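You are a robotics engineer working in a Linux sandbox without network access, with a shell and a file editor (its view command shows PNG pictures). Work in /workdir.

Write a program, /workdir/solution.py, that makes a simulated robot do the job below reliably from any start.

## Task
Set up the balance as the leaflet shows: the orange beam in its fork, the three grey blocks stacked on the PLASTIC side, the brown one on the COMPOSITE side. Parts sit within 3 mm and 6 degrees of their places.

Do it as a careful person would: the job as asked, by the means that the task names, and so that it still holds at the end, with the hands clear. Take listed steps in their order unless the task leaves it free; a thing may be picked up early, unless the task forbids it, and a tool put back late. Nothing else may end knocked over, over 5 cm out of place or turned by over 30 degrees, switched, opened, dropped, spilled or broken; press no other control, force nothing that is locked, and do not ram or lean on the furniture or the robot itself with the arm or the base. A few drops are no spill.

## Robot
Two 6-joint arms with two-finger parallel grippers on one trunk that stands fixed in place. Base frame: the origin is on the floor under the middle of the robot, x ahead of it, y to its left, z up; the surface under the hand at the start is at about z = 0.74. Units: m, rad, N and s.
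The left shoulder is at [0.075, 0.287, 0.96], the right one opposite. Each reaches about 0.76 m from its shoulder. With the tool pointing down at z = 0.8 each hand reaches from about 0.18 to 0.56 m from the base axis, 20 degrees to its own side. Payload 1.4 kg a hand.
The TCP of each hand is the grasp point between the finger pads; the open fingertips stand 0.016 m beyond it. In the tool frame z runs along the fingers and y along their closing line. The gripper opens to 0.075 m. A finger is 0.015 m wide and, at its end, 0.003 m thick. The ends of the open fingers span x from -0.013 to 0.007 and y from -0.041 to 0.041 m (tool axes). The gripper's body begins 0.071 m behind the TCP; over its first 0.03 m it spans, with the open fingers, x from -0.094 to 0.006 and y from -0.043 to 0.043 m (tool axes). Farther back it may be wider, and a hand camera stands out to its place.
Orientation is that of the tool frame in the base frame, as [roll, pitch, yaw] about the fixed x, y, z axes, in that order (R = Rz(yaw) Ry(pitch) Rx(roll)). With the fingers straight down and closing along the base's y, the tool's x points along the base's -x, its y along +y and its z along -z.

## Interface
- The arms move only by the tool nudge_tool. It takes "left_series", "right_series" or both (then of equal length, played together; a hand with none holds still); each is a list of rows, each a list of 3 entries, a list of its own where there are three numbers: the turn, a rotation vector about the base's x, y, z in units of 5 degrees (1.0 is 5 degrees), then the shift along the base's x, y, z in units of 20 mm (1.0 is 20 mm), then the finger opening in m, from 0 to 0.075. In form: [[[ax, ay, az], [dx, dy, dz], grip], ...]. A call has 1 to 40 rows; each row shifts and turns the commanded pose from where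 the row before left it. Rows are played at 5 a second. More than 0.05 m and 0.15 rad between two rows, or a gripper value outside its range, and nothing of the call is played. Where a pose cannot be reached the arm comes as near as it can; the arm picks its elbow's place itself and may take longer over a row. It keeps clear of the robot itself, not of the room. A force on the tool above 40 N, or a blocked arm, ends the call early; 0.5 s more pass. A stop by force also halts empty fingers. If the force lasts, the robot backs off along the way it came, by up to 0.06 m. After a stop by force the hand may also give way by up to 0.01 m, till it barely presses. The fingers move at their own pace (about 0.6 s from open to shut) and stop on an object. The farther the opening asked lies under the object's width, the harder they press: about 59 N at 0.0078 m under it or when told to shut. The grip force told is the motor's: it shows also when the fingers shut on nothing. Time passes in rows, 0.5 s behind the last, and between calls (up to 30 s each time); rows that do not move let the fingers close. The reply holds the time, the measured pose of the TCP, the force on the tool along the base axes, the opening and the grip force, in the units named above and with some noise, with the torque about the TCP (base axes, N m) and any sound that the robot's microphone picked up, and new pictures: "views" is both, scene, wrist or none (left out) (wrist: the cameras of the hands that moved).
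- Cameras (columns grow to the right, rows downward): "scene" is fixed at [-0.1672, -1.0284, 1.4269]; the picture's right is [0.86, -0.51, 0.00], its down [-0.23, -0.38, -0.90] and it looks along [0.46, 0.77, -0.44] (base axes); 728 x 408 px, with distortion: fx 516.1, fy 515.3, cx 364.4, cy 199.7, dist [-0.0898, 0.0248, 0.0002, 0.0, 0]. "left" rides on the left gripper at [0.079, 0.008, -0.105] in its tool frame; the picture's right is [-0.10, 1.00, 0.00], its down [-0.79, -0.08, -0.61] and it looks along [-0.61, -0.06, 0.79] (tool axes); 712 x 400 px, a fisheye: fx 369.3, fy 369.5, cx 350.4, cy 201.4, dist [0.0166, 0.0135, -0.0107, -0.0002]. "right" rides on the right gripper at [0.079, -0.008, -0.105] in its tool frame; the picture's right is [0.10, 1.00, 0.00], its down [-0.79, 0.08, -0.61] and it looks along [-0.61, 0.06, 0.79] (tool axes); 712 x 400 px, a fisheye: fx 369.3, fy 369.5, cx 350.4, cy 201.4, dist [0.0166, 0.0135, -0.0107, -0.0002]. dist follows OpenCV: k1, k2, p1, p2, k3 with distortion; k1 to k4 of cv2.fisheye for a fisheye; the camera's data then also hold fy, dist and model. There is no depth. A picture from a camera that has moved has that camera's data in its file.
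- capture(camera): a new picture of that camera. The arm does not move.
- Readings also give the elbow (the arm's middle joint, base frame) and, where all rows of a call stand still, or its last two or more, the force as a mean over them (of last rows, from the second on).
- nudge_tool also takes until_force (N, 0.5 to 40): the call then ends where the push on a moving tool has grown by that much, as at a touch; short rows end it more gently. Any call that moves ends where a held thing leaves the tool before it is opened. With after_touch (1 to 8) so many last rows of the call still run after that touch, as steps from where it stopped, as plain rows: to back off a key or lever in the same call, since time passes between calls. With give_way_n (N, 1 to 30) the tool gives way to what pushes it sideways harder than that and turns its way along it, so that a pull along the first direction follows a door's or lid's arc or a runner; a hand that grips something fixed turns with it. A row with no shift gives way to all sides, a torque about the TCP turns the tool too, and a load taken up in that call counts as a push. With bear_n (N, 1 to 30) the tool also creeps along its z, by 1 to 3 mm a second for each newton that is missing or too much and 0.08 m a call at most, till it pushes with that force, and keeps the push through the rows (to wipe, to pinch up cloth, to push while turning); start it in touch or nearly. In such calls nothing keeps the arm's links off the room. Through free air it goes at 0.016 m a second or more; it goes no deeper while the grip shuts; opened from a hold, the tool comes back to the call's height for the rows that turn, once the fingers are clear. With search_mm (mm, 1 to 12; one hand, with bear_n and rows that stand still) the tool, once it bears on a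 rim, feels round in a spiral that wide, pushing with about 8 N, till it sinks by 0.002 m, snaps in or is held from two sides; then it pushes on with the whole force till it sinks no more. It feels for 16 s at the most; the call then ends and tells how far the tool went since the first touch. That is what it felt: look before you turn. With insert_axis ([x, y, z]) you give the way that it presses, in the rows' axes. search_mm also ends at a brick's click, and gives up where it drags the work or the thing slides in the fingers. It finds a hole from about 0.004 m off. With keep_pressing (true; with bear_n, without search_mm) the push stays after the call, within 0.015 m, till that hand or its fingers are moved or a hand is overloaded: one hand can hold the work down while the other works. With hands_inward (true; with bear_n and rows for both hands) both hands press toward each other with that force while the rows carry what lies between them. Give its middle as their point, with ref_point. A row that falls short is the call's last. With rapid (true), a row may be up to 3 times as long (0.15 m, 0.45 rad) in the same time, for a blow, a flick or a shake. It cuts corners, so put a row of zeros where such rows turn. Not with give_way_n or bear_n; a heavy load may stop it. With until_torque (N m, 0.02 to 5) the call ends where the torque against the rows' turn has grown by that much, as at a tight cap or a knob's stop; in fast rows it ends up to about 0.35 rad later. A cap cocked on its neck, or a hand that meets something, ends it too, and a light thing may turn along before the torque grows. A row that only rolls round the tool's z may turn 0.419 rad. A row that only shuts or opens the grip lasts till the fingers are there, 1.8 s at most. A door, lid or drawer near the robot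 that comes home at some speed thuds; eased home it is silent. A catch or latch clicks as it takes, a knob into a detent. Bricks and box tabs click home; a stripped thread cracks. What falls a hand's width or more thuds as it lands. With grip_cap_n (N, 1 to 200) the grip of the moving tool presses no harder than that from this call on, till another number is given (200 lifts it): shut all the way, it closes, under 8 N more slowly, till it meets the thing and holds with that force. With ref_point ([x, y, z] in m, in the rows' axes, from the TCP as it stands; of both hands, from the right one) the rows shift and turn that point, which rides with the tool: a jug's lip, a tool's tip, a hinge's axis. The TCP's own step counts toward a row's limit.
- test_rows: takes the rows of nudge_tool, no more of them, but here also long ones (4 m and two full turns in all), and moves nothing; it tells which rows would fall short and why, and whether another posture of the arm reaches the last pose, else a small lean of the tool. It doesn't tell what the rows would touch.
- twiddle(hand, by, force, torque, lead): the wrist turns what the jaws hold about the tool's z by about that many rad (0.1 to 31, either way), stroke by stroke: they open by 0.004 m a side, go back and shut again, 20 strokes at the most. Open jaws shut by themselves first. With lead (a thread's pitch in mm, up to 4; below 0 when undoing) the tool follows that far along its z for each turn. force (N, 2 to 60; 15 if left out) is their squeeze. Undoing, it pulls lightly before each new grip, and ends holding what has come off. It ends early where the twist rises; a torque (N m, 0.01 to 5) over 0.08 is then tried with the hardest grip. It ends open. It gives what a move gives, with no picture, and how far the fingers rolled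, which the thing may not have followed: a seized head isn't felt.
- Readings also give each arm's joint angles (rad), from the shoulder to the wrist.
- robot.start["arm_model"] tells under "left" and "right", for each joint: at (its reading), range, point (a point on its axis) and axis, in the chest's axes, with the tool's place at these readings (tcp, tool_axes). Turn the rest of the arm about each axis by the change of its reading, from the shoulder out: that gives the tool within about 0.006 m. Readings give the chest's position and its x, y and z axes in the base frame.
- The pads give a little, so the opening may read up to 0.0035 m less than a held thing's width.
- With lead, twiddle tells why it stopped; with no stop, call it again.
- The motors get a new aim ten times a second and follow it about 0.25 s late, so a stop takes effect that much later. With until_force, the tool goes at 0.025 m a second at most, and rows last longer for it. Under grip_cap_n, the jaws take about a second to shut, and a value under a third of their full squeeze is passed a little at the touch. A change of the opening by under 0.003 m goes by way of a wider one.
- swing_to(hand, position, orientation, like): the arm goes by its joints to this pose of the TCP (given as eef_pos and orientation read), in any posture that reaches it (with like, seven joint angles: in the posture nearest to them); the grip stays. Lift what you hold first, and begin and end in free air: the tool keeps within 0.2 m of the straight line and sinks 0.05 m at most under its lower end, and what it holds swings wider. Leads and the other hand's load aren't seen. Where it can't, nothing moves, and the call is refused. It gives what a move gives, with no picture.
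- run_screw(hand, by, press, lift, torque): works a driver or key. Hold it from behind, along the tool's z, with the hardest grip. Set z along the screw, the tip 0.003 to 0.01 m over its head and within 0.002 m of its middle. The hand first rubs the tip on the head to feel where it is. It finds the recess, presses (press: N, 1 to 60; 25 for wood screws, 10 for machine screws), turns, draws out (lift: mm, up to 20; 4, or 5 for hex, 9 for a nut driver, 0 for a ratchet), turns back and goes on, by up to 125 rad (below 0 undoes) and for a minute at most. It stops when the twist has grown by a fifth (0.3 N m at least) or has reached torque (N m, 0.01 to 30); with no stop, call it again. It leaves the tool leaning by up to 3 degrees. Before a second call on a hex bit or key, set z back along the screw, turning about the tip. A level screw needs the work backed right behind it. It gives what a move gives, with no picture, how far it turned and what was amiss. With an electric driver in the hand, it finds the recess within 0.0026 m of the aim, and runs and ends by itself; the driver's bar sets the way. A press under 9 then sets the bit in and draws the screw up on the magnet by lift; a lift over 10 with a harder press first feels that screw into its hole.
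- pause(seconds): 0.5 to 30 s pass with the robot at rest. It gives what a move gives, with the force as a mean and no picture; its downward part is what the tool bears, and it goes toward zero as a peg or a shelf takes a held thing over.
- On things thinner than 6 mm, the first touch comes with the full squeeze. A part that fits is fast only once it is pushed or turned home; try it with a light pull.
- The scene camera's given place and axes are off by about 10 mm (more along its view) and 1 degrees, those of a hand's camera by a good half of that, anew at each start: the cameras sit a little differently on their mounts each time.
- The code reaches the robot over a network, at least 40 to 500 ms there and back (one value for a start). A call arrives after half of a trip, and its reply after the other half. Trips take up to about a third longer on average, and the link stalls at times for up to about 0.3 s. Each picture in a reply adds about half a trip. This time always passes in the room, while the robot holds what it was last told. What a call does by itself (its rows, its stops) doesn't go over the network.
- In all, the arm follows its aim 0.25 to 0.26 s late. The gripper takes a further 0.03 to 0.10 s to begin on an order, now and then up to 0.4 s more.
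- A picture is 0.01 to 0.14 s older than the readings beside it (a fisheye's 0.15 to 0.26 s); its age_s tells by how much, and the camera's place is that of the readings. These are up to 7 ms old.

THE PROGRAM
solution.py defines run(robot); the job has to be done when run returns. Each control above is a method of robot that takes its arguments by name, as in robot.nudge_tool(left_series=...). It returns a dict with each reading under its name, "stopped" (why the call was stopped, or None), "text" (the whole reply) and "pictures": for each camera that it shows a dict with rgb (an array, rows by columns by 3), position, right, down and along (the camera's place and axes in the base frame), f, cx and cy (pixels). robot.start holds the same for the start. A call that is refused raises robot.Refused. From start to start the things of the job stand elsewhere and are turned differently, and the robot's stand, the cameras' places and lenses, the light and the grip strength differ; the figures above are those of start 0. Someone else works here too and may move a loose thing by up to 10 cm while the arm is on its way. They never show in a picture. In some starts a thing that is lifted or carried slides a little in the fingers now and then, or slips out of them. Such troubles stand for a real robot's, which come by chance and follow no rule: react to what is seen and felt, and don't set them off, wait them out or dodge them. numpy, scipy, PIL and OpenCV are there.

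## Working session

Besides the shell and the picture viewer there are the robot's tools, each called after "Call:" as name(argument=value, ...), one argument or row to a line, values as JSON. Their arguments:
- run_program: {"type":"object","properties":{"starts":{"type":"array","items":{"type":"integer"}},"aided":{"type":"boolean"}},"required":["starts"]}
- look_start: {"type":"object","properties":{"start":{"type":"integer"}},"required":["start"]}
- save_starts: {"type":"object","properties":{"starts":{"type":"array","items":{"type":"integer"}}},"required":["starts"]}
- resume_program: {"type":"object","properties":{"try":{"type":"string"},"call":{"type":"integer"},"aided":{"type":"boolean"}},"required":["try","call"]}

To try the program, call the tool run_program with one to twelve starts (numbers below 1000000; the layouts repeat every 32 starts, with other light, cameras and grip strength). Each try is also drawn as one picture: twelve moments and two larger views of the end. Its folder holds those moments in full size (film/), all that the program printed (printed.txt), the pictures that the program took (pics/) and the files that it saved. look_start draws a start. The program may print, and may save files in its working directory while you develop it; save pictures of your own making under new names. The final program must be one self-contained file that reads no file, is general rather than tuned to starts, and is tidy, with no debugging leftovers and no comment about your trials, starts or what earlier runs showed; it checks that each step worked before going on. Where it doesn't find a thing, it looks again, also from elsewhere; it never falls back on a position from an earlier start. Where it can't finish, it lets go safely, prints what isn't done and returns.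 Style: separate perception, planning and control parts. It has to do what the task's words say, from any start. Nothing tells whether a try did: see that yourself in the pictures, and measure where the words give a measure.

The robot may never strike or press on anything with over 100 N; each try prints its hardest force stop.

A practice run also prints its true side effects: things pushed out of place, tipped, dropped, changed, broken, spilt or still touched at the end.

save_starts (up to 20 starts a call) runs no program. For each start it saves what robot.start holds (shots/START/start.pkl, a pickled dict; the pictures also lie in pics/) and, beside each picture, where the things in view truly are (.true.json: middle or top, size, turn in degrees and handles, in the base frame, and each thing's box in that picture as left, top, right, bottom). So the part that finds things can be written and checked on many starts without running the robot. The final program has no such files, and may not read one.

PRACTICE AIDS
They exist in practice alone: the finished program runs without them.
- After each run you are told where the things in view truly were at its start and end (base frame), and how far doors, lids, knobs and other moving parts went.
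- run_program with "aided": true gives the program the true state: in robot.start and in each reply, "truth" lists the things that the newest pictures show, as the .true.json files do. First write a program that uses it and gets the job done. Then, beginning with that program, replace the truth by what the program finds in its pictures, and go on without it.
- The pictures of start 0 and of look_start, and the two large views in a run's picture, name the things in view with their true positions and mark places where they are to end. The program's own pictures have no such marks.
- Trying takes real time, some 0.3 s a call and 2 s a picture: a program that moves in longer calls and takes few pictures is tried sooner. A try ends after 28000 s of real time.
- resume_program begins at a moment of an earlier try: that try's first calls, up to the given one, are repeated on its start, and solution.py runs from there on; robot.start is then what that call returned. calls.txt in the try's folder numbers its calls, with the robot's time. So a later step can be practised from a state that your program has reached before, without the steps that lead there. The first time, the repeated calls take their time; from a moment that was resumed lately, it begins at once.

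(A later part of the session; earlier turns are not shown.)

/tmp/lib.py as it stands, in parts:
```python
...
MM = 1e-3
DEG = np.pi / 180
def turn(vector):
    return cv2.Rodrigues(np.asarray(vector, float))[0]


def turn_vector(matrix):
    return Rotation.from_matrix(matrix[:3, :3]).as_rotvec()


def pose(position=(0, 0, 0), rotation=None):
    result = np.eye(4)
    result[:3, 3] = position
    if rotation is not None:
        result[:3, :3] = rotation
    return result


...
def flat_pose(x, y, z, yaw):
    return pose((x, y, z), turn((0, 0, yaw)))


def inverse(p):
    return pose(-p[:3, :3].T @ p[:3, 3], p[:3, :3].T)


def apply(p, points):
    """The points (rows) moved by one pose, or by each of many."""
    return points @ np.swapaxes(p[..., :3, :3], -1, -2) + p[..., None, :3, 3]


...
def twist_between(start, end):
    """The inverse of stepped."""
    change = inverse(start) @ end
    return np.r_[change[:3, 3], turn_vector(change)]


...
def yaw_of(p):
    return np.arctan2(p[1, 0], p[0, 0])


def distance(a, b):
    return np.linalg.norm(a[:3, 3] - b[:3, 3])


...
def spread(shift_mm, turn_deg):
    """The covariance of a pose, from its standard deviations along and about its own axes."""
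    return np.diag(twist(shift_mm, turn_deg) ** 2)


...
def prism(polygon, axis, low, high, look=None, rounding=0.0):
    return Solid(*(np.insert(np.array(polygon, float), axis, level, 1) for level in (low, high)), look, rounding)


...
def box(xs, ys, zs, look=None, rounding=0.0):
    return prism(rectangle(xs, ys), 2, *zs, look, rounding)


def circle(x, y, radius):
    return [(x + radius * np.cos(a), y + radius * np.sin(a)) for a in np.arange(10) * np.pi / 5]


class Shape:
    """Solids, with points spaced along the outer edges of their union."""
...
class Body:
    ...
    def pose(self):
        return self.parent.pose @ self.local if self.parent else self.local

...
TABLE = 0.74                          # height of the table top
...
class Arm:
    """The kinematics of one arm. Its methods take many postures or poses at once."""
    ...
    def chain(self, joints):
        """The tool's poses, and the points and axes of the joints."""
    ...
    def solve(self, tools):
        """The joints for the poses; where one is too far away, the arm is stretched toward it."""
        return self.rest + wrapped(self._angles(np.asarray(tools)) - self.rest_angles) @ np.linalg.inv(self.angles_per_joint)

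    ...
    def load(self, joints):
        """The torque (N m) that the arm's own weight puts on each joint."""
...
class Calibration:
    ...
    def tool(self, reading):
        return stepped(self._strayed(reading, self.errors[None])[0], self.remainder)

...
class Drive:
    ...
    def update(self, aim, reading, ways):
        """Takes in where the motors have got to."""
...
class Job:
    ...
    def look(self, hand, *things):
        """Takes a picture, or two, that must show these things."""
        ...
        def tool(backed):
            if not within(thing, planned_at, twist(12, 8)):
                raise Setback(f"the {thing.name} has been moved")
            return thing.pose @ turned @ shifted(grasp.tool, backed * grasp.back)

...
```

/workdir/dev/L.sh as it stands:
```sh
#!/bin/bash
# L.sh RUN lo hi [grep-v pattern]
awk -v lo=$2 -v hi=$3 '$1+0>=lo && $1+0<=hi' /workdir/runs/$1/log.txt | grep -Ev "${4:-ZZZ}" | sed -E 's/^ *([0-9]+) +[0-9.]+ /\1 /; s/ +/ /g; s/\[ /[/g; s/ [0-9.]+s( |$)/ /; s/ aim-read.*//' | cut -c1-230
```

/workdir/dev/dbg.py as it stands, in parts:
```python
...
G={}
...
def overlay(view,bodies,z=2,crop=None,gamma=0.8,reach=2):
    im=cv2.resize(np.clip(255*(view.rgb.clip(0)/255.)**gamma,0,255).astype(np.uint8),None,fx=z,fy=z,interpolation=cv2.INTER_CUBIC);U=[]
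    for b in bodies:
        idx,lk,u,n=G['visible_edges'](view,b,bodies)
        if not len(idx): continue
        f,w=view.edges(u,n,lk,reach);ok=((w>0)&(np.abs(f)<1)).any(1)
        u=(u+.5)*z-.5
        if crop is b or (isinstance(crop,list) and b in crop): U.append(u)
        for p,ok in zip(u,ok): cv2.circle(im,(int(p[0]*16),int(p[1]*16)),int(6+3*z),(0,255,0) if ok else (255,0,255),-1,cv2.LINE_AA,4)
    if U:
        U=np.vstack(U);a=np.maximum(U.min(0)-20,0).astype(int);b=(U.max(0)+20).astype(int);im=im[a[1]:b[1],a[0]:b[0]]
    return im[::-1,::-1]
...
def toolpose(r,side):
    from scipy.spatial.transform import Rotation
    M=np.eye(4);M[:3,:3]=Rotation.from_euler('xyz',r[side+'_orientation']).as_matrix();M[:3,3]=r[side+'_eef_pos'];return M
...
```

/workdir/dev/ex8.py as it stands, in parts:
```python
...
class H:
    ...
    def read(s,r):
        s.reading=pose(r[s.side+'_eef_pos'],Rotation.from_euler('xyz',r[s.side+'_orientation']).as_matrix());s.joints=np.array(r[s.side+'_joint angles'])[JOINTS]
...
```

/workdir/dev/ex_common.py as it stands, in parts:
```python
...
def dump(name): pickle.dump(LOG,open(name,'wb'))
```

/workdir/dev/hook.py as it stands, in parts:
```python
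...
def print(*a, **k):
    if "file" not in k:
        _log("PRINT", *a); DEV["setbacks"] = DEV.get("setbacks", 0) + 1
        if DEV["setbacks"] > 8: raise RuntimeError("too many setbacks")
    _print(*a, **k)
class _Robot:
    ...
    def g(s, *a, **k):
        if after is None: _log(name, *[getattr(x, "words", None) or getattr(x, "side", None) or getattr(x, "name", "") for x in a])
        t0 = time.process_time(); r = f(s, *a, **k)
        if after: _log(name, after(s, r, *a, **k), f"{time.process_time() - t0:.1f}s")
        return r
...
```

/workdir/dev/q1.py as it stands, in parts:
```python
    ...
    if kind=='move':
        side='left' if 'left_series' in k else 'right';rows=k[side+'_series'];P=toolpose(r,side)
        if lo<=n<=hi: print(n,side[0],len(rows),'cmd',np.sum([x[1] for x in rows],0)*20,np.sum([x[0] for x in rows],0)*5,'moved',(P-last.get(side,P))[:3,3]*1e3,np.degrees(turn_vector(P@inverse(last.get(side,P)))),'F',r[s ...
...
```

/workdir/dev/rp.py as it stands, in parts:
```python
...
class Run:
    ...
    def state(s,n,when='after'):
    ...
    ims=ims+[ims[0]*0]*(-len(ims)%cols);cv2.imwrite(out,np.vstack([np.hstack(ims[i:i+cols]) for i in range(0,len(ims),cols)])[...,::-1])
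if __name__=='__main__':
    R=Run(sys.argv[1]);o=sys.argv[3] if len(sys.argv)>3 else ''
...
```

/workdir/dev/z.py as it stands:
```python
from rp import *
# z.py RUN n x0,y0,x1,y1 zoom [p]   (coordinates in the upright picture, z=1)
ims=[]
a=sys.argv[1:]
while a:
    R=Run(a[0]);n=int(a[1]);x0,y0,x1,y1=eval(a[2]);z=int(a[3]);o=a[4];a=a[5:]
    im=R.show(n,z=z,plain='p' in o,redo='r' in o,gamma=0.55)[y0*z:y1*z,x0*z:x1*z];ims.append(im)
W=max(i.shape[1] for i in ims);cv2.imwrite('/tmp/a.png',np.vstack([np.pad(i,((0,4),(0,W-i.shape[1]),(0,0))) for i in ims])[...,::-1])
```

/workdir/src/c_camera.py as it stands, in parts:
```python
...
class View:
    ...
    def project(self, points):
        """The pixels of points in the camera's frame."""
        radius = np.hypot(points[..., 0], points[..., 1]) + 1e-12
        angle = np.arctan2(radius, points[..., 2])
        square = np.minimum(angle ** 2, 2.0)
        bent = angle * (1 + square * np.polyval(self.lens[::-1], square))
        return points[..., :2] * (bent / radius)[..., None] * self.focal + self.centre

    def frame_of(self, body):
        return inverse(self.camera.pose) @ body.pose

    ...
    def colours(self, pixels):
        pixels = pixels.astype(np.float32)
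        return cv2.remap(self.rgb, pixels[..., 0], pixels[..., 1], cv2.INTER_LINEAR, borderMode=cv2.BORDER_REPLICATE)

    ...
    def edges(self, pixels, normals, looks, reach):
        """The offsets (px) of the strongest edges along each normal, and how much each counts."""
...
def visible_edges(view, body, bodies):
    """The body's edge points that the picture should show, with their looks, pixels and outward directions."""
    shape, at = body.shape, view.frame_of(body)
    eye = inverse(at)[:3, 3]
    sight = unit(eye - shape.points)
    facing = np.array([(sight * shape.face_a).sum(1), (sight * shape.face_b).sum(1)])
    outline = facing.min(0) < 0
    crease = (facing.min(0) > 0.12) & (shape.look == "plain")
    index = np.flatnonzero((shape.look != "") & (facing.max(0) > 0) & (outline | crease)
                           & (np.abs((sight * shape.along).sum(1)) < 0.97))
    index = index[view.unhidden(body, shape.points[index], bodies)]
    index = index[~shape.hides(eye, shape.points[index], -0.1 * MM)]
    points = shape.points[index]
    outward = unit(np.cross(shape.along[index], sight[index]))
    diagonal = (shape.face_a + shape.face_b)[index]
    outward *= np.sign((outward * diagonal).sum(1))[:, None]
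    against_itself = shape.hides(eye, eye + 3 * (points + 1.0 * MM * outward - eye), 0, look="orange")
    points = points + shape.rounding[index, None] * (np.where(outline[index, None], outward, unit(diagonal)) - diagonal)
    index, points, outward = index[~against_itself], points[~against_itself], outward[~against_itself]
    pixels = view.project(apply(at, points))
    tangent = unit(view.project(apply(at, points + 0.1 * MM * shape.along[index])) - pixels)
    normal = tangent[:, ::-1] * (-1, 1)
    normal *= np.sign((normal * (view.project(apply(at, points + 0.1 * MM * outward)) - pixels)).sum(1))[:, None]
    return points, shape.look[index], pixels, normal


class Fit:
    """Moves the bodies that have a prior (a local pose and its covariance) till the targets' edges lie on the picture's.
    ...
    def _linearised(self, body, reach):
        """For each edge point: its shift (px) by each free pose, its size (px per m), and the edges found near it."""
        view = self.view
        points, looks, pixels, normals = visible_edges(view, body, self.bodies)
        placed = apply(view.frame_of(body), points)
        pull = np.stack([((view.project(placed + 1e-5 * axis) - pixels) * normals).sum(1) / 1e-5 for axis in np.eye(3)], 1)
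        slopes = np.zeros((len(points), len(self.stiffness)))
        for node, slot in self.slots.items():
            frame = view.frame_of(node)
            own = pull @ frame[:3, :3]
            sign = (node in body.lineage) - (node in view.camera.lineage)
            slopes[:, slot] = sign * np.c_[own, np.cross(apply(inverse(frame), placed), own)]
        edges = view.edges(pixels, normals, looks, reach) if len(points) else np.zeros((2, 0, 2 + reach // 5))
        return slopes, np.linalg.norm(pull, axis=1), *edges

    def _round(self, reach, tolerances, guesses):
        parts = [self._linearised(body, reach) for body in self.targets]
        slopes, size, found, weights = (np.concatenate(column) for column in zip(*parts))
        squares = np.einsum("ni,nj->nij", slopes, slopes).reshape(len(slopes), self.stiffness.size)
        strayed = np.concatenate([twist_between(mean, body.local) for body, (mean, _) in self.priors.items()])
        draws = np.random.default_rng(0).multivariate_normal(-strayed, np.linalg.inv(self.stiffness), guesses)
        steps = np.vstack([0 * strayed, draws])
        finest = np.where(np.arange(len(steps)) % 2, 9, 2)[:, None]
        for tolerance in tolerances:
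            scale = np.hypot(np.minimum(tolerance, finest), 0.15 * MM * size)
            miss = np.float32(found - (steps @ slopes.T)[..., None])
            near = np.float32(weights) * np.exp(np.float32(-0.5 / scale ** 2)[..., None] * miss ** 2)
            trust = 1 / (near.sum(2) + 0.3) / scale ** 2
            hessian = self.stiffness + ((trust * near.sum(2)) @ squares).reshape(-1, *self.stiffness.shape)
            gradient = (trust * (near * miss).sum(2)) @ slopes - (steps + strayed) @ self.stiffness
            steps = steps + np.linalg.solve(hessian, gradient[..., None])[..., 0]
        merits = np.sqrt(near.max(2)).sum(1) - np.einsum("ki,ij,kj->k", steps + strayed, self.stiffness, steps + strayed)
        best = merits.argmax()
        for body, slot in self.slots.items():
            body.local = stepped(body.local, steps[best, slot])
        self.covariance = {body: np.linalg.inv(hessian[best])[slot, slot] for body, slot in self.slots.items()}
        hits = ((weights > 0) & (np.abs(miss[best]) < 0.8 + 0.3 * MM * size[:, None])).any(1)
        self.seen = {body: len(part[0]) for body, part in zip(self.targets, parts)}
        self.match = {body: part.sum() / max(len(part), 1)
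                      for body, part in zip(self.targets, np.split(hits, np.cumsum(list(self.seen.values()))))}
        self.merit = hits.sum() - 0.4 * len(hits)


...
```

```bash
cd /workdir && dev/L.sh 016_start1 44 52; python - <<'E'
import sys;sys.path.insert(0,'dev')
from rp import *
np.set_printoptions(precision=1,suppress=True,linewidth=250)
import re
for s in (0,1,2,3,5,10,13,24):
    R=Run(f'016_start{s}');L=open(R.dir+'/log.txt').read().split('\n')
    rel=[(int(l.split()[0]),l.split()[3:]) for l in L if re.match(r' *\d+ +[\d.]+ release',l)][:4]
    C={n:(k,r) for n,k,r in R.calls}
    for n,w in rel:
        side=w[0];prev=max(m for m in C if m<=n);P0=toolpose(C[prev][1],side);P1=toolpose(C[n+1][1],side)
        mv=[l for l in L if re.match(rf' *{n+2} +[\d.]+ move',l)]
        ins=[l for l in L if ' inspect ' in l and n<int(l.split()[0])<n+12]
        print(s,n,w,'spring',(P1-P0)[:3,3]*1e3,np.degrees(turn_vector(P1@inverse(P0))),re.sub(' +',' ',mv[0].split('move')[1].split('aim')[0]) if mv else '', re.sub(' +',' ',ins[0].split('placed')[1][:-5]) if ins else '')
E
```

```text
44 look l [-0.3 0. 0. -0. 0. -0. ] st:0.96/308 be:1.00/80 inhand [-0.4 0.3 -2.3 -0. 2.9 0.3]
44 align True [0.5 0.9 1.6 -0.3 0.1 -0.2] 
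45 move [-0.1 0.1 1.7 0.1 -0.1 0.1]
46 move [-0.1 0. -0.6 -0. 0. 0. ]
47 look l [-0.1 -0.4 0.1 -0. -0.1 0.1] st:0.97/302 be:0.99/70 inhand [-0.4 0.3 -2.3 -0. 2.9 0.3]
47 align True [-0.1 0.2 -0.9 -0.2 0.1 -0.1] 
47 release left beam stand 
48 set_grip 39.0 -> 38.6 
49 move [-2.7 12. 2.8 -1.7 0.1 -1.2]
50 move [2.2 1.3 -1. -0.3 0.3 0.4]
51 look l [1.1 0.5 -0.5 -0.1 0.4 0. ] st:0.92/300 gr:0.78/23 be:0.99/117 | beam [0.5 -1.5 0.1 -0. 0.3 -1.4]
51 route [598.2 -45.2 846.9] [598.2 -45.2 846.9] [585.3 31. 923. ] -> [585.3 31. 923. ] 
0 47 ['left', 'beam', 'stand'] spring [ 0.2 -0.5  0.2] [ 0.1 -0.1  0. ]  [-5. 5. -5.8 -1.8 -0.9 0.4]   be[-0. -1.3 1.1 0.3 -0.2 -0.1]
0 69 ['right', 'brown'] spring [ 0.2 -0.2  0. ] [ 0.1 -0.   0. ]  [-1.6 0.6 -0.9 0. -0.2 0.1]  
1 47 ['left', 'beam', 'stand'] spring [ 1.4 -1.5  6.4] [-0.6 -0.9  0.1]  [-2.7 12. 2.8 -1.7 0.1 -1.2]   be[-0.2 -3.4 1.3 0.3 0. -1.1]
1 76 ['left', 'beam', 'stand'] spring [-0.1 -0.1  4.3] [-0.8 -0.9 -0. ]  [-3.6 12.9 1.9 -1.6 0.1 -0.8]   be[-0.2 -3.4 1.4 0.3 0.1 -1.1]
1 108 ['left', 'beam', 'stand'] spring [-0.2  0.2  4.1] [-0.5 -1.2 -0.1]  [-4.3 9.7 1.9 -1.4 -0.4 -0.7]   be[-0.2 -3.4 1.4 0.4 0. -1.1]
1 139 ['left', 'beam', 'stand'] spring [ 2.  -0.8  6.4] [-0.6 -0.9  0. ]  [-2.7 13.3 2.8 -1.8 0.1 -1.3]   be[-0.3 -3.4 1.5 0.4 0. -1.1]
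2 44 ['left', 'beam', 'stand'] spring [-0.3 -0.2 -1.2] [-0.1  0.2  0.1]  [-2.2 11.8 2.7 -1.4 0.2 -1.7]   be[-0.3 -3.4 1.5 0.4 -0.1 -1.1]
2 74 ['right', 'beam', 'stand'] spring [1.4 1.4 4.7] [ 0.1 -0.7  0.1]  [ -3. -13. 4. 1.6 -0.4 1. ]   be[ 0.1 -3.2 0.9 0.5 0. 1. ]
2 105 ['right', 'beam', 'stand'] spring [0.3 0.5 2.1] [ 0.3 -0.3 -0.2]  [ -1.4 -10.5 2.3 1.3 0.4 1.3]   be[ 0.1 -3.2 0.9 0.4 -0. 1. ]
2 134 ['right', 'beam', 'stand'] spring [0.  0.1 1.7] [ 0.6 -0.5  0. ]  [ 0.1 -8.6 2.7 1. 0.3 1.2]   be[ 0.1 -3.1 0.8 0.4 -0. 1.1]
3 42 ['left', 'beam', 'stand'] spring [ 1.2 -3.7  0.4] [-1.2 -0.3 -0.3]  [-8.4 3.5 -4.5 -0.6 -2. 0.7]   be[ 0.2 -0.2 0.8 0.2 -0. -0.1]
3 65 ['right', 'brown'] spring [0.  0.1 0. ] [ 0.   0.1 -0. ]  [ 0. 0.5 -0.4 -0.3 -0.2 -0.2]  
5 42 ['left', 'beam', 'stand'] spring [ 0.1 -3.   1.5] [-1.1 -0.1 -0.3]  [-9.6 3.5 -5.6 -0.8 -1.6 0.7]   be[ 0. -1.3 1. 0.4 -0.3 -0.1]
10 42 ['left', 'beam', 'stand'] spring [ 3.5 -0.7  1.9] [-0.1 -0.9  0.2]  [-17.7 -2. -4.4 0.6 -3. -0.9]   be[-0.8 0.3 2. 0.4 -0. -0. ]
10 155 ['right', 'brown', 'beam'] spring [2.1 1.2 4. ] [ 0.5 -1.1  0. ]  [-8.4 1.5 -2.9 -0.3 -1.3 0.2]   be[ 0.6 -1.2 1. 0.4 3.9 -0.2] br[ 1. -0.4 -1.3 0.2 -0.5 0.7]
10 186 ['left', 'grey', 'beam'] spring [-0.1  0.4 -0.5] [0.  0.2 0.1]  [-2. 0.7 0.4 -0.1 -0.4 -0.2]   be[-0.1 -1.1 1.5 -0. 3.9 -0.3] gr[ 0.5 1. -0.4 0. 0.3 -0. ] br[-0.5 -1.1 -0.1 0.5 -0.7 0.8]
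10 208 ['right', 'grey'] spring [-0.4 -0.1 -1.6] [-0.1  0.  -0. ]  [ 0.4 0.6 0.6 0.1 -0.1 -0.2]  
13 41 ['left', 'beam', 'stand'] spring [ 1.3 -1.1 -0.2] [-0.3 -0.3 -0. ]  [-4.7 4. -4.9 -1.2 -1.3 0.4]   be[-0.3 -0.5 1.4 0.4 -0.2 -0.1]
13 65 ['right', 'brown'] spring [-0.3 -0.2 -0.4] [-0.1  0.  -0. ]  [-1.1 -1.9 -1.4 0.4 -0.1 0.3]  
24 45 ['left', 'beam', 'stand'] spring [ 3.3 -2.8  1.5] [-0.9 -0.7 -0.2]  [-8.4 -6.7 -0.3 1.3 -1.8 -0.9]   be[-0. 0.6 1.5 0.4 -0.1 -0.1]
24 75 ['right', 'brown', 'beam'] spring [ 1.   0.5 -1.1] [ 0.5 -0.9  0. ]  [-3.6 2.8 -1.3 -0.4 -1. 0.3]   be[ 0.6 1.1 1. 0.3 3.9 -0.4] br[ 2.7 -0.4 -3. 0.7 -0.7 1.1]
24 111 ['right', 'brown', 'beam'] spring [2.3 1.7 0.3] [-0.  -1.   0.2]  [-6.4 2.7 -0.3 -0.5 -1.3 0.2]   be[ 0.5 0.1 0.8 0.3 3.9 -0.2] br[ 2.1 -0.3 -2.4 0.6 -0.6 1.1]
24 179 ['right', 'brown', 'beam'] spring [3.3 1.9 1.7] [ 0.3 -1.2 -0.2]  [-8.1 3.5 -2.2 -0.6 -1.8 0.4]   be[-0.1 -0.4 0.9 0.3 3.9 0.5] br[ 0.9 0.9 -1.1 -0.3 -0.5 -1. ]
```

```bash
cd /workdir && cat > dev/q10.py <<'E'
"""regress the joints' lead on way, own load and the carried load"""
from rp import *
import re
np.set_printoptions(precision=2,suppress=True,linewidth=250)
COM={'beam':np.array([0,0,-0.045]),'brown':np.zeros(3),'grey':np.zeros(3)}
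rows=[]
for name in sorted(glob.glob('/workdir/runs/016_*')):
    R=Run(name.split('/')[-1]);arms={k:Arm(R.start,k) for k in('left','right')};aim={k:toolpose(R.start,k) for k in arms};prev=dict(aim);pw={k:0.075 for k in arms}
    obs=R.obs;L=open(R.dir+'/log.txt').read()
    for n,k,r in R.calls:
        side='left' if 'left_series' in k else 'right';A=arms[side];path=[aim[side]]
        for row in k[side+'_series']:
            path.append(pose(path[-1][:3,3]+np.array(row[1])*0.02,turn(np.array(row[0])*5*DEG)@path[-1][:3,:3]))
        rd=toolpose(r,side);aim[side]=rd if r['stopped'] else path[-1]
        q=A.solve(path);m0,m1=A.solve([prev[side],rd]);prev[side]=rd
        o=next((o for o in obs if o['n']>n and o['side']==side),None)
        if r['stopped'] or o is None or o['n']>n+2 or n>330 or len(path)<5: continue
        held=[(nm,loc) for nm,loc,p,lost in o['before']['things'] if p==(side=='right')]
        if bool(held)!=(row[2]==0): continue
        T,pts,ax=A.chain(m1[None]);tau=np.zeros((3,6))
        if held:
            nm,loc=held[0];c=apply(T[0]@loc,COM[nm][None])[0];tau[list(COM).index(nm)]=(np.cross(c-pts[0],(0,0,-1))*ax[0]).sum(1)
        d=np.diff(q,axis=0);mono=np.array([(np.sign(d[-5:,j].sum())*d[-6:,j]>-2e-4).all() for j in range(6)])
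        ok=mono&(np.abs(m1-m0)>8e-3)&(np.abs(d[-7:].sum(0))>8e-3)&(np.sign(d[-5:].sum(0))==np.sign(m1-m0))
        rows.append((name+side,q[-1]-m1,np.sign(m1-m0),ok,A.load(m1[None])[0],tau))
keys=sorted({r[0] for r in rows})
for j in range(6):
    rr=[r for r in rows if r[3][j]];X=np.array([[r[2][j],r[2][j]*abs(r[4][j]),r[4][j],*r[5][:,j],*[r[0]==k for k in keys]] for r in rr],float);y=np.array([r[1][j] for r in rr])*1e3
    w=np.ones(len(y))
    for _ in range(8):
        b=np.linalg.solve(X.T@(X*w[:,None])+1e-4*np.eye(X.shape[1]),X.T@(w*y));e=y-X@b;w=1/(1+(e/3)**2)
    print(j,len(rr),'fric,fric/load,own,beam,brown,grey',b[:6],'n',(X[:,3:6]!=0).sum(0),'mad',np.median(np.abs(e)).round(2),'offs',b[6:].std().round(1),b[6:].mean().round(1))
E
python dev/q10.py
```

```text
0 408 fric,fric/load,own,beam,brown,grey [5.1 0.  0.  0.  0.  0. ] n [0 0 0] mad 1.48 offs 1.6 0.2
1 671 fric,fric/load,own,beam,brown,grey [  4.29   1.44  -0.56 -21.94 -13.58  -9.1 ] n [131 228  58] mad 2.53 offs 1.7 0.6
2 622 fric,fric/load,own,beam,brown,grey [  5.05   1.01  -2.83 -23.92   3.35  10.85] n [107 241  68] mad 4.04 offs 4.9 10.7
3 653 fric,fric/load,own,beam,brown,grey [   6.63    2.22   -5.61 -190.97  -93.1   -38.9 ] n [132 225  65] mad 3.81 offs 3.7 3.0
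4 397 fric,fric/load,own,beam,brown,grey [   7.21   10.54   -1.99 -197.83 -101.35  -70.18] n [ 64 175  23] mad 2.12 offs 1.9 -0.1
5 397 fric,fric/load,own,beam,brown,grey [   6.6    35.64  -93.33 -225.85  -75.34  -96.55] n [ 49 141  33] mad 1.85 offs 1.6 -0.8
```

```bash
cd /workdir && python - <<'E'
import json
for t in json.load(open('shots/0/pics/000_scene.true.json'))['things']: print(t)
E
python dev/z.py 016_start0 98 "250,140,470,320" 8 p
```

```text
{'name': 'orange beam', 'centre': [0.529, 0.431, 0.781], 'size': [0.303, 0.098, 0.083], 'yaw': -164.0, 'tilt': 0, 'foot_top_z': [0.74, 0.823], 'box': [295, 144, 330, 186]}
{'name': 'plastic block', 'centre': [0.392, 0.015, 0.75], 'size': [0.045, 0.09, 0.02], 'yaw': 25.0, 'tilt': 0, 'foot_top_z': [0.74, 0.76], 'box': [331, 218, 369, 240]}
{'name': 'plastic block', 'centre': [0.405, -0.225, 0.75], 'size': [0.045, 0.09, 0.02], 'yaw': -157.0, 'tilt': 0, 'foot_top_z': [0.74, 0.76], 'box': [383, 258, 427, 287]}
{'name': 'plastic block', 'centre': [0.386, 0.178, 0.75], 'size': [0.045, 0.09, 0.02], 'yaw': -74.0, 'tilt': 0, 'foot_top_z': [0.74, 0.76], 'box': [303, 195, 338, 215]}
{'name': 'composite block', 'centre': [0.431, -0.35, 0.75], 'size': [0.045, 0.09, 0.02], 'yaw': 138.0, 'tilt': 0, 'foot_top_z': [0.74, 0.76], 'box': [435, 281, 460, 312]}
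{'name': 'balance leaflet', 'centre': [0.646, -0.245, 0.873], 'size': [0.42, 0.193, 0.265], 'yaw': -90.0, 'tilt': 0, 'foot_top_z': [0.74, 1.005], 'box': [410, 122, 596, 288]}
{'name': 'balance stand', 'centre': [0.527, 0.14, 0.796], 'size': [0.32, 0.11, 0.112], 'yaw': -90.0, 'tilt': 0, 'foot_top_z': [0.74, 0.852], 'box': [329, 167, 414, 229]}
```

View /tmp/a.png

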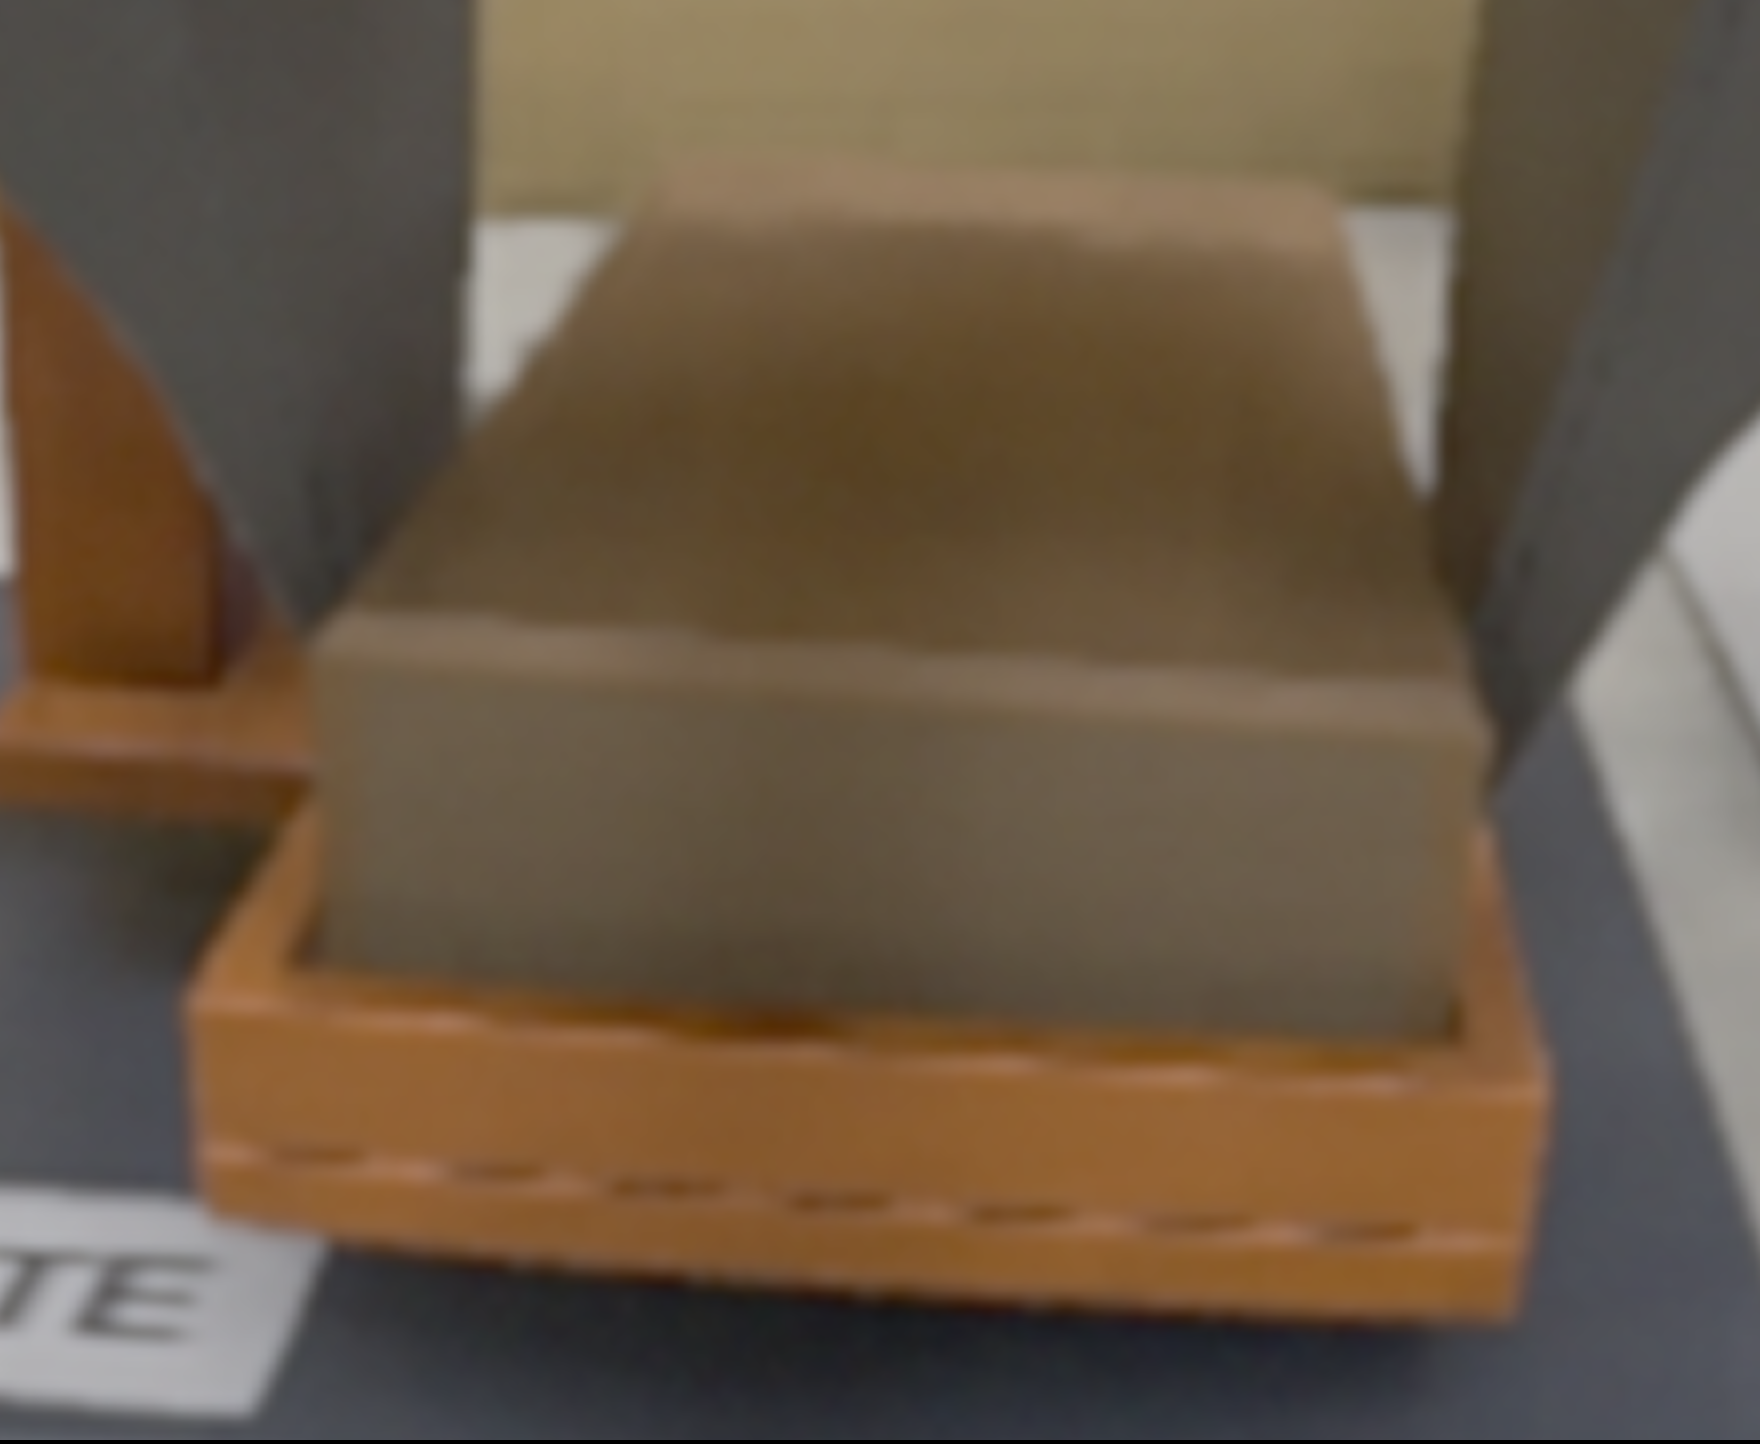

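```bash
cd /workdir && python - <<'E'
def sub(f,a,b,n=1):
    s=open(f).read(); assert s.count(a)>=1,(f,a); open(f,'w').write(s.replace(a,b,n))
f='/workdir/src/c_camera.py'
sub(f,'''    """The body's edge points that the picture should show, with their looks, pixels and outward directions."""''','''    """The body's edge points that the picture should show: their numbers, places, pixels and outward directions, and how
    vague (m) each is; a rounded edge between two faces may show anywhere on its rounding."""''')
sub(f,'''    index, points, outward = index[~against_itself], points[~against_itself], outward[~against_itself]
''','''    index, points, outward = index[~against_itself], points[~against_itself], outward[~against_itself]
    vagueness = 0.15 * MM + 0.4 * shape.rounding[index] * crease[index]
''')
sub(f,"    return points, shape.look[index], pixels, normal\n","    return index, points, pixels, normal, vagueness\n")
sub(f,'''its size (px per m), and the edges found near it."""''','''how vague it is (px), and the edges found near it."""''')
sub(f,"points, looks, pixels, normals = visible_edges(view, body, self.bodies)","index, points, pixels, normals, vagueness = visible_edges(view, body, self.bodies)")
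sub(f,"view.edges(pixels, normals, looks, reach) if len(points)","view.edges(pixels, normals, body.shape.look[index], reach) if len(points)")
sub(f,"return slopes, np.linalg.norm(pull, axis=1), *edges","return slopes, vagueness * np.linalg.norm(pull, axis=1), *edges")
sub(f,"slopes, size, found, weights =","slopes, vagueness, found, weights =")
sub(f,"0.15 * MM * size)","vagueness)")
sub(f,"< 0.8 + 0.3 * MM * size[:, None]","< 0.8 + 2 * vagueness[:, None]")
sub('/workdir/dev/dbg.py',"idx,lk,u,n=G['visible_edges'](view,b,bodies)","idx,_,u,n,_=G['visible_edges'](view,b,bodies);lk=b.shape.look[idx]")
E
cat > dev/ba2.py <<'E'
from rp import *
import multiprocessing as mp
def shapes(p):
    o='orange';B=[box((-p['bx'],p['bx']),(-p['by'],p['by']),(p['bz0'],p['bz1']),o,p['r_bar']),prism(circle(0,0,4),1,-21,21)]
    for e in(1,-1):
        B+=[box((e*p['lx0'],e*p['lx1']),(-p['ly'],p['ly']),(p['fz'],p['bz0']),o,p['r_leg']),box((e*p['fx0'],e*p['tx0']),(-p['fy'],p['fy']),(p['tz0'],p['fz']),o,p['r_tray']),
            box((e*p['tx0'],e*p['tx1']),(-p['ty'],p['ty']),(p['tz0'],p['tz1']),o,p['r_tray'])]
    S=[box((-p['X'],p['X']),(-p['Y'],p['Y']),(p['Z0'],p['Z']),'dark',p['r_base']),box((-p['X'],p['X']),(-p['Y'],p['Y']),(0,p['Z0']+.1))]
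    for s in(1,-1):
        k='ab'[s<0]
        S+=[prism([(-p['w0'],p['Z']),(p['w0'],p['Z']),(p['w1'],p['z1']),(-p['w1'],p['z1'])],1,s*p['g'],s*p['o'],'plain',p['r_plate']),
            prism(circle(s*p['kx'],0,p['kr']),2,p['Z'],p['kz'],'dark',p['r_k']),
            box((s*p[k+'0'],s*p[k+'1']),(p['l2'],p['l3']),(p['lz']-.25,p['lz']),'white')]
        S+=[prism([(w*x,z) for x,z in((p['n0'],p['z1']),(p['w1'],p['z1']),(p['w2'],p['z2']),(p['n2'],p['z2']),(p['n0'],p['zn']))],1,s*p['g'],s*p['o'],'plain',p['r_plate']) for w in(1,-1)]
    K=[box((-p['cx'],p['cx']),(-p['cy'],p['cy']),(-10,p['cz']),'plain',p['r_block'])]
    return dict(beam=B,stand=S,block=K)
P=dict(bx=86.4,by=4.7,bz0=-11,bz1=10.1,lx0=75,lx1=86.4,ly=4.6,fz=-69.2,fx0=74.7,fy=12,tx0=98.6,tx1=151.5,ty=48.9,tz0=-72,tz1=-62.3,r_bar=.5,r_leg=.5,r_tray=.3,
 X=160,Y=55,Z0=3.4,Z=10.6,w0=26.1,w1=14,z1=94.2,g=8.1,o=16,kx=125.6,kr=8.2,kz=16.5,a0=32.6,a1=96.1,b0=32.6,b1=96.1,l2=-51.1,l3=-34.5,lz=11,n0=4.75,w2=13.8,z2=112,n2=9.7,zn=102.7,r_base=.8,r_plate=.3,r_k=.3,
 cx=45,cy=22.5,cz=10,r_block=1.8,seat=98.2,photo=0.)
if os.path.exists('/tmp/P.pkl'): P.update(pickle.load(open('/tmp/P.pkl','rb')))
FIX={'X','Y','cx','cy','cz','z1','Z0','tz0'}
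def derivs(p,keys):
    A=shapes(p);S={k:Shape(v) for k,v in A.items()};D={};N=[shapes(dict(p,**{k:p[k]+.01})) for k in keys]
    for nm,sh in S.items():
        d=np.zeros((len(sh.points),len(keys),3));r=np.zeros((len(sh.points),len(keys)));done=np.zeros(len(d),bool)
        for si,a in enumerate(sh.solids):
            for i,j,fa,fb in a.edges:
                span=a.corners[j]-a.corners[i];t=(sh.points-a.corners[i])@span/(span@span)
                on=(np.linalg.norm(sh.points-a.corners[i]-t[:,None]*span,axis=1)<1e-7)&(t>0)&(t<1)&~done&(sh.look==(a.look or ''))
                for ki,n in enumerate(N):
                    b=n[nm][si];d[on,ki]=(np.outer(1-t[on],b.corners[i]-a.corners[i])+np.outer(t[on],b.corners[j]-a.corners[j]))/.01;r[on,ki]=(b.rounding-a.rounding)/.01/max(a.rounding,1e-9)
                done|=on
        D[nm]=d,r
    return S,D
def kind(t): return t.name if t.name in('beam','stand') else 'block'
def one(i):
    view,sc,h,seen,tprior=V[i]
    for t in sc.things:
        if t.name!='leaflet': t.shape=SH[kind(t)]
    pr={h.tool:tprior}
    for t in seen:
        if t.name=='stand': continue
        if t.parent is None: pr[t]=(flat_pose(*t.local[:2,3],TABLE+(.01 if t.name!='beam' else -P['tz0']*MM),yaw_of(t.local)),spread((6,6,.02),(.02,.02,5)))
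        elif t.parent.name=='stand': pr[t]=(pose((0,0,P['seat']*MM)),spread((.4,2.5,.03),(.03,4,2)))
        else: pr[t]=(t.local,spread(3,3))
    bodies=sc.present+[h.tool];F=Fit(view,seen,bodies,pr);nk=len(KEYS);Js=[];rs=[];ws=[];tags=[]
    for b in seen:
        sl,vg,fnd,w=F._linearised(b,4);idx,pts,px,nr,_=visible_edges(view,b,bodies)
        if not len(idx): continue
        k=(w*np.exp(-.5*(fnd/np.hypot(1,vg)[:,None])**2)).argmax(1);r=np.take_along_axis(fnd,k[:,None],1)[:,0];w=np.take_along_axis(w,k[:,None],1)[:,0]
        at=view.frame_of(b);pull=np.stack([((view.project(apply(at,pts+1e-5*a))-px)*nr).sum(1)/1e-5 for a in np.eye(3)],1)
        d,rr=DD[kind(b)];J=np.einsum('nkc,nc->nk',d[idx],pull)+rr[idx]*((pts-b.shape.points[idx])*pull).sum(1)[:,None]
        q=px+r[:,None]*nr;li,lo=(view.colours((q+s*2*nr)[None])[0].mean(1) for s in(-1,1));con=(lo-li)/(lo+li+1)
        J[:,KEYS.index('photo')]=con;r=r-P['photo']*con
        sca=np.hypot(.7,vg);Js.append(np.c_[J,sl]);rs.append(r);ws.append(w*np.exp(-.5*(r/sca/1.3)**2)/sca**2)
    J=np.vstack(Js);r=np.concatenate(rs);w=np.concatenate(ws);H=J.T@(J*w[:,None]);g=J.T@(w*r)
    st=np.concatenate([twist_between(m,b.local) for b,(m,_) in pr.items()]);A=np.zeros((len(st),len(H)));A[:,nk:]=np.eye(len(st))
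    for b,sl in F.slots.items():
        if b.parent and b.parent.name=='stand': A[sl.start+2,KEYS.index('seat')]=-MM
    H+=A.T@F.stiffness@A;g-=A.T@F.stiffness@st
    K=H[:nk,nk:]@np.linalg.inv(H[nk:,nk:])
    return H[:nk,:nk]-K@H[nk:,:nk],g[:nk]-K@g[nk:],np.median(np.abs(r)),[b.local for b in pr],[bodies.index(b) for b in pr]
if __name__=='__main__':
    V=[];rng=np.random.default_rng(0)
    for nm,hi in eval(sys.argv[1]):
        R=Run(nm);O=[o for o in R.obs if o['n']<=hi and 0 in o['seen']];keep=[]
        for o in O:
            T=o['after']['hands'][o['side']=='right']['tool'];key=tuple(p for _,_,p,_ in o['after']['things'])
            if any(k==key and distance(T,U)<0.012 for k,U in keep): continue
            keep.append((key,T));sc,h=R.state(o['n']);seen=[sc.things[i] for i in o['seen'] if sc.things[i].name!='leaflet']
            if distance(h.tool.pose,sc.one('stand').pose)<0.42: V.append((R.view,sc,h,seen,(h.tool.local,spread(4,1))))
    print(len(V),'views');KEYS=[k for k in P if k not in FIX]
    for it in range(int(sys.argv[2])):
        SH,DD=derivs(P,KEYS)
        with mp.Pool(2) as pool: out=pool.map(one,range(len(V)))
        for v,o in zip(V,out):
            bodies=v[1].present+[v[2].tool]
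            for loc,k in zip(o[3],o[4]): bodies[k].local=loc
        H=sum(o[0] for o in out)+np.eye(len(KEYS))*30;d=np.linalg.solve(H,sum(o[1] for o in out))*1.3
        for k,x in zip(KEYS,d): P[k]+=x
        for k in P:
            if k.startswith('r_'): P[k]=max(P[k],0.02)
        print(it,np.mean([o[2] for o in out]).round(4),np.abs(d).max().round(2),flush=True)
    print({k:round(float(x),2) for k,x in P.items()});pickle.dump(P,open('/tmp/P.pkl','wb'))
E
rm -f /tmp/P.pkl; export OMP_NUM_THREADS=1; time python dev/ba2.py "[('016_start0',130),('016_start1',62),('016_start2',90),('016_start3',130),('016_start5',120),('016_start10',330),('016_start13',120),('016_start24',260)]" 8
```

```text
171 views
0 0.2501 1.29
1 0.1806 0.49
2 0.1822 0.42
3 0.1847 0.41
4 0.1838 0.41
5 0.1848 0.41
6 0.184 0.4
7 0.1854 0.4
{'bx': 86.47, 'by': 4.9, 'bz0': -11.0, 'bz1': 10.87, 'lx0': 74.71, 'lx1': 86.41, 'ly': 4.9, 'fz': -68.2, 'fx0': 74.76, 'fy': 11.84, 'tx0': 98.64, 'tx1': 151.51, 'ty': 48.83, 'tz0': -72.0, 'tz1': -61.41, 'r_bar': 0.85, 'r_leg': 0.67, 'r_tray': 0.17, 'X': 160.0, 'Y': 55.0, 'Z0': 3.4, 'Z': 10.93, 'w0': 25.92, 'w1': 13.95, 'z1': 94.2, 'g': 8.11, 'o': 15.91, 'kx': 125.02, 'kr': 8.0, 'kz': 16.22, 'a0': 33.15, 'a1': 94.95, 'b0': 33.17, 'b1': 95.02, 'l2': -50.89, 'l3': -35.0, 'lz': 11.17, 'n0': 4.46, 'w2': 13.97, 'z2': 111.74, 'n2': 9.21, 'zn': 101.66, 'r_base': 2.31, 'r_plate': 0.23, 'r_k': 0.02, 'cx': 45.0, 'cy': 22.5, 'cz': 10.0, 'r_block': 1.98, 'seat': 98.04, 'photo': -0.42}
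real	1m27.902s
user	2m27.468s
sys	0m2.914s
```

```bash
cd /workdir && python - <<'E'
import pickle
P=pickle.load(open('/tmp/P.pkl','rb'))
P.update(bx=86.5,by=5,bz0=-11,bz1=11,lx1=86.5,lx0=74.5,ly=5,fz=-68,fx0=74.5,fy=12,tx0=98.5,tx1=151.5,ty=49,w0=26,w1=14,g=8,o=16,kx=125,a0=33,b0=33,a1=95,b1=95,l2=-51,l3=-35,w2=14,z2=112,seat=98,z1=94,r_k=0.02)
pickle.dump(P,open('/tmp/P.pkl','wb'))
s=open('dev/ba2.py').read().replace("FIX={'X','Y','cx','cy','cz','z1','Z0','tz0'}","FIX={'cx','cy','cz','z1','Z0','tz0','r_k',*'bx by bz0 bz1 lx1 lx0 ly fz fx0 fy tx0 tx1 ty w0 w1 g o kx a0 b0 a1 b1 l2 l3 w2 z2'.split()}")
open('dev/ba2.py','w').write(s)
E
export OMP_NUM_THREADS=1; time python dev/ba2.py "[('016_start0',130),('016_start1',62),('016_start2',90),('016_start3',130),('016_start5',120),('016_start10',330),('016_start13',120),('016_start24',260)]" 6; python dev/z.py 016_start0 98 "380,200,520,360" 6 p 016_start0 98 "40,30,200,120" 6 p
```

```text
171 views
0 0.2016 0.69
1 0.1823 0.13
2 0.1754 0.17
3 0.177 0.11
4 0.1797 0.06
5 0.1792 0.05
{'bx': 86.5, 'by': 5.0, 'bz0': -11.0, 'bz1': 11.0, 'lx0': 74.5, 'lx1': 86.5, 'ly': 5.0, 'fz': -68.0, 'fx0': 74.5, 'fy': 12.0, 'tx0': 98.5, 'tx1': 151.5, 'ty': 49.0, 'tz0': -72.0, 'tz1': -61.17, 'r_bar': 1.21, 'r_leg': 1.26, 'r_tray': 0.7, 'X': 159.95, 'Y': 54.97, 'Z0': 3.4, 'Z': 10.97, 'w0': 26.0, 'w1': 14.0, 'z1': 94.0, 'g': 8.0, 'o': 16.0, 'kx': 125.0, 'kr': 8.08, 'kz': 16.29, 'a0': 33.0, 'a1': 95.0, 'b0': 33.0, 'b1': 95.0, 'l2': -51.0, 'l3': -35.0, 'lz': 11.32, 'n0': 4.38, 'w2': 14.0, 'z2': 112.0, 'n2': 9.21, 'zn': 101.53, 'r_base': 2.15, 'r_plate': 0.46, 'r_k': 0.02, 'cx': 45.0, 'cy': 22.5, 'cz': 10.0, 'r_block': 1.95, 'seat': 98.1, 'photo': -0.36}
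real	1m25.797s
user	2m29.927s
sys	0m2.621s
```

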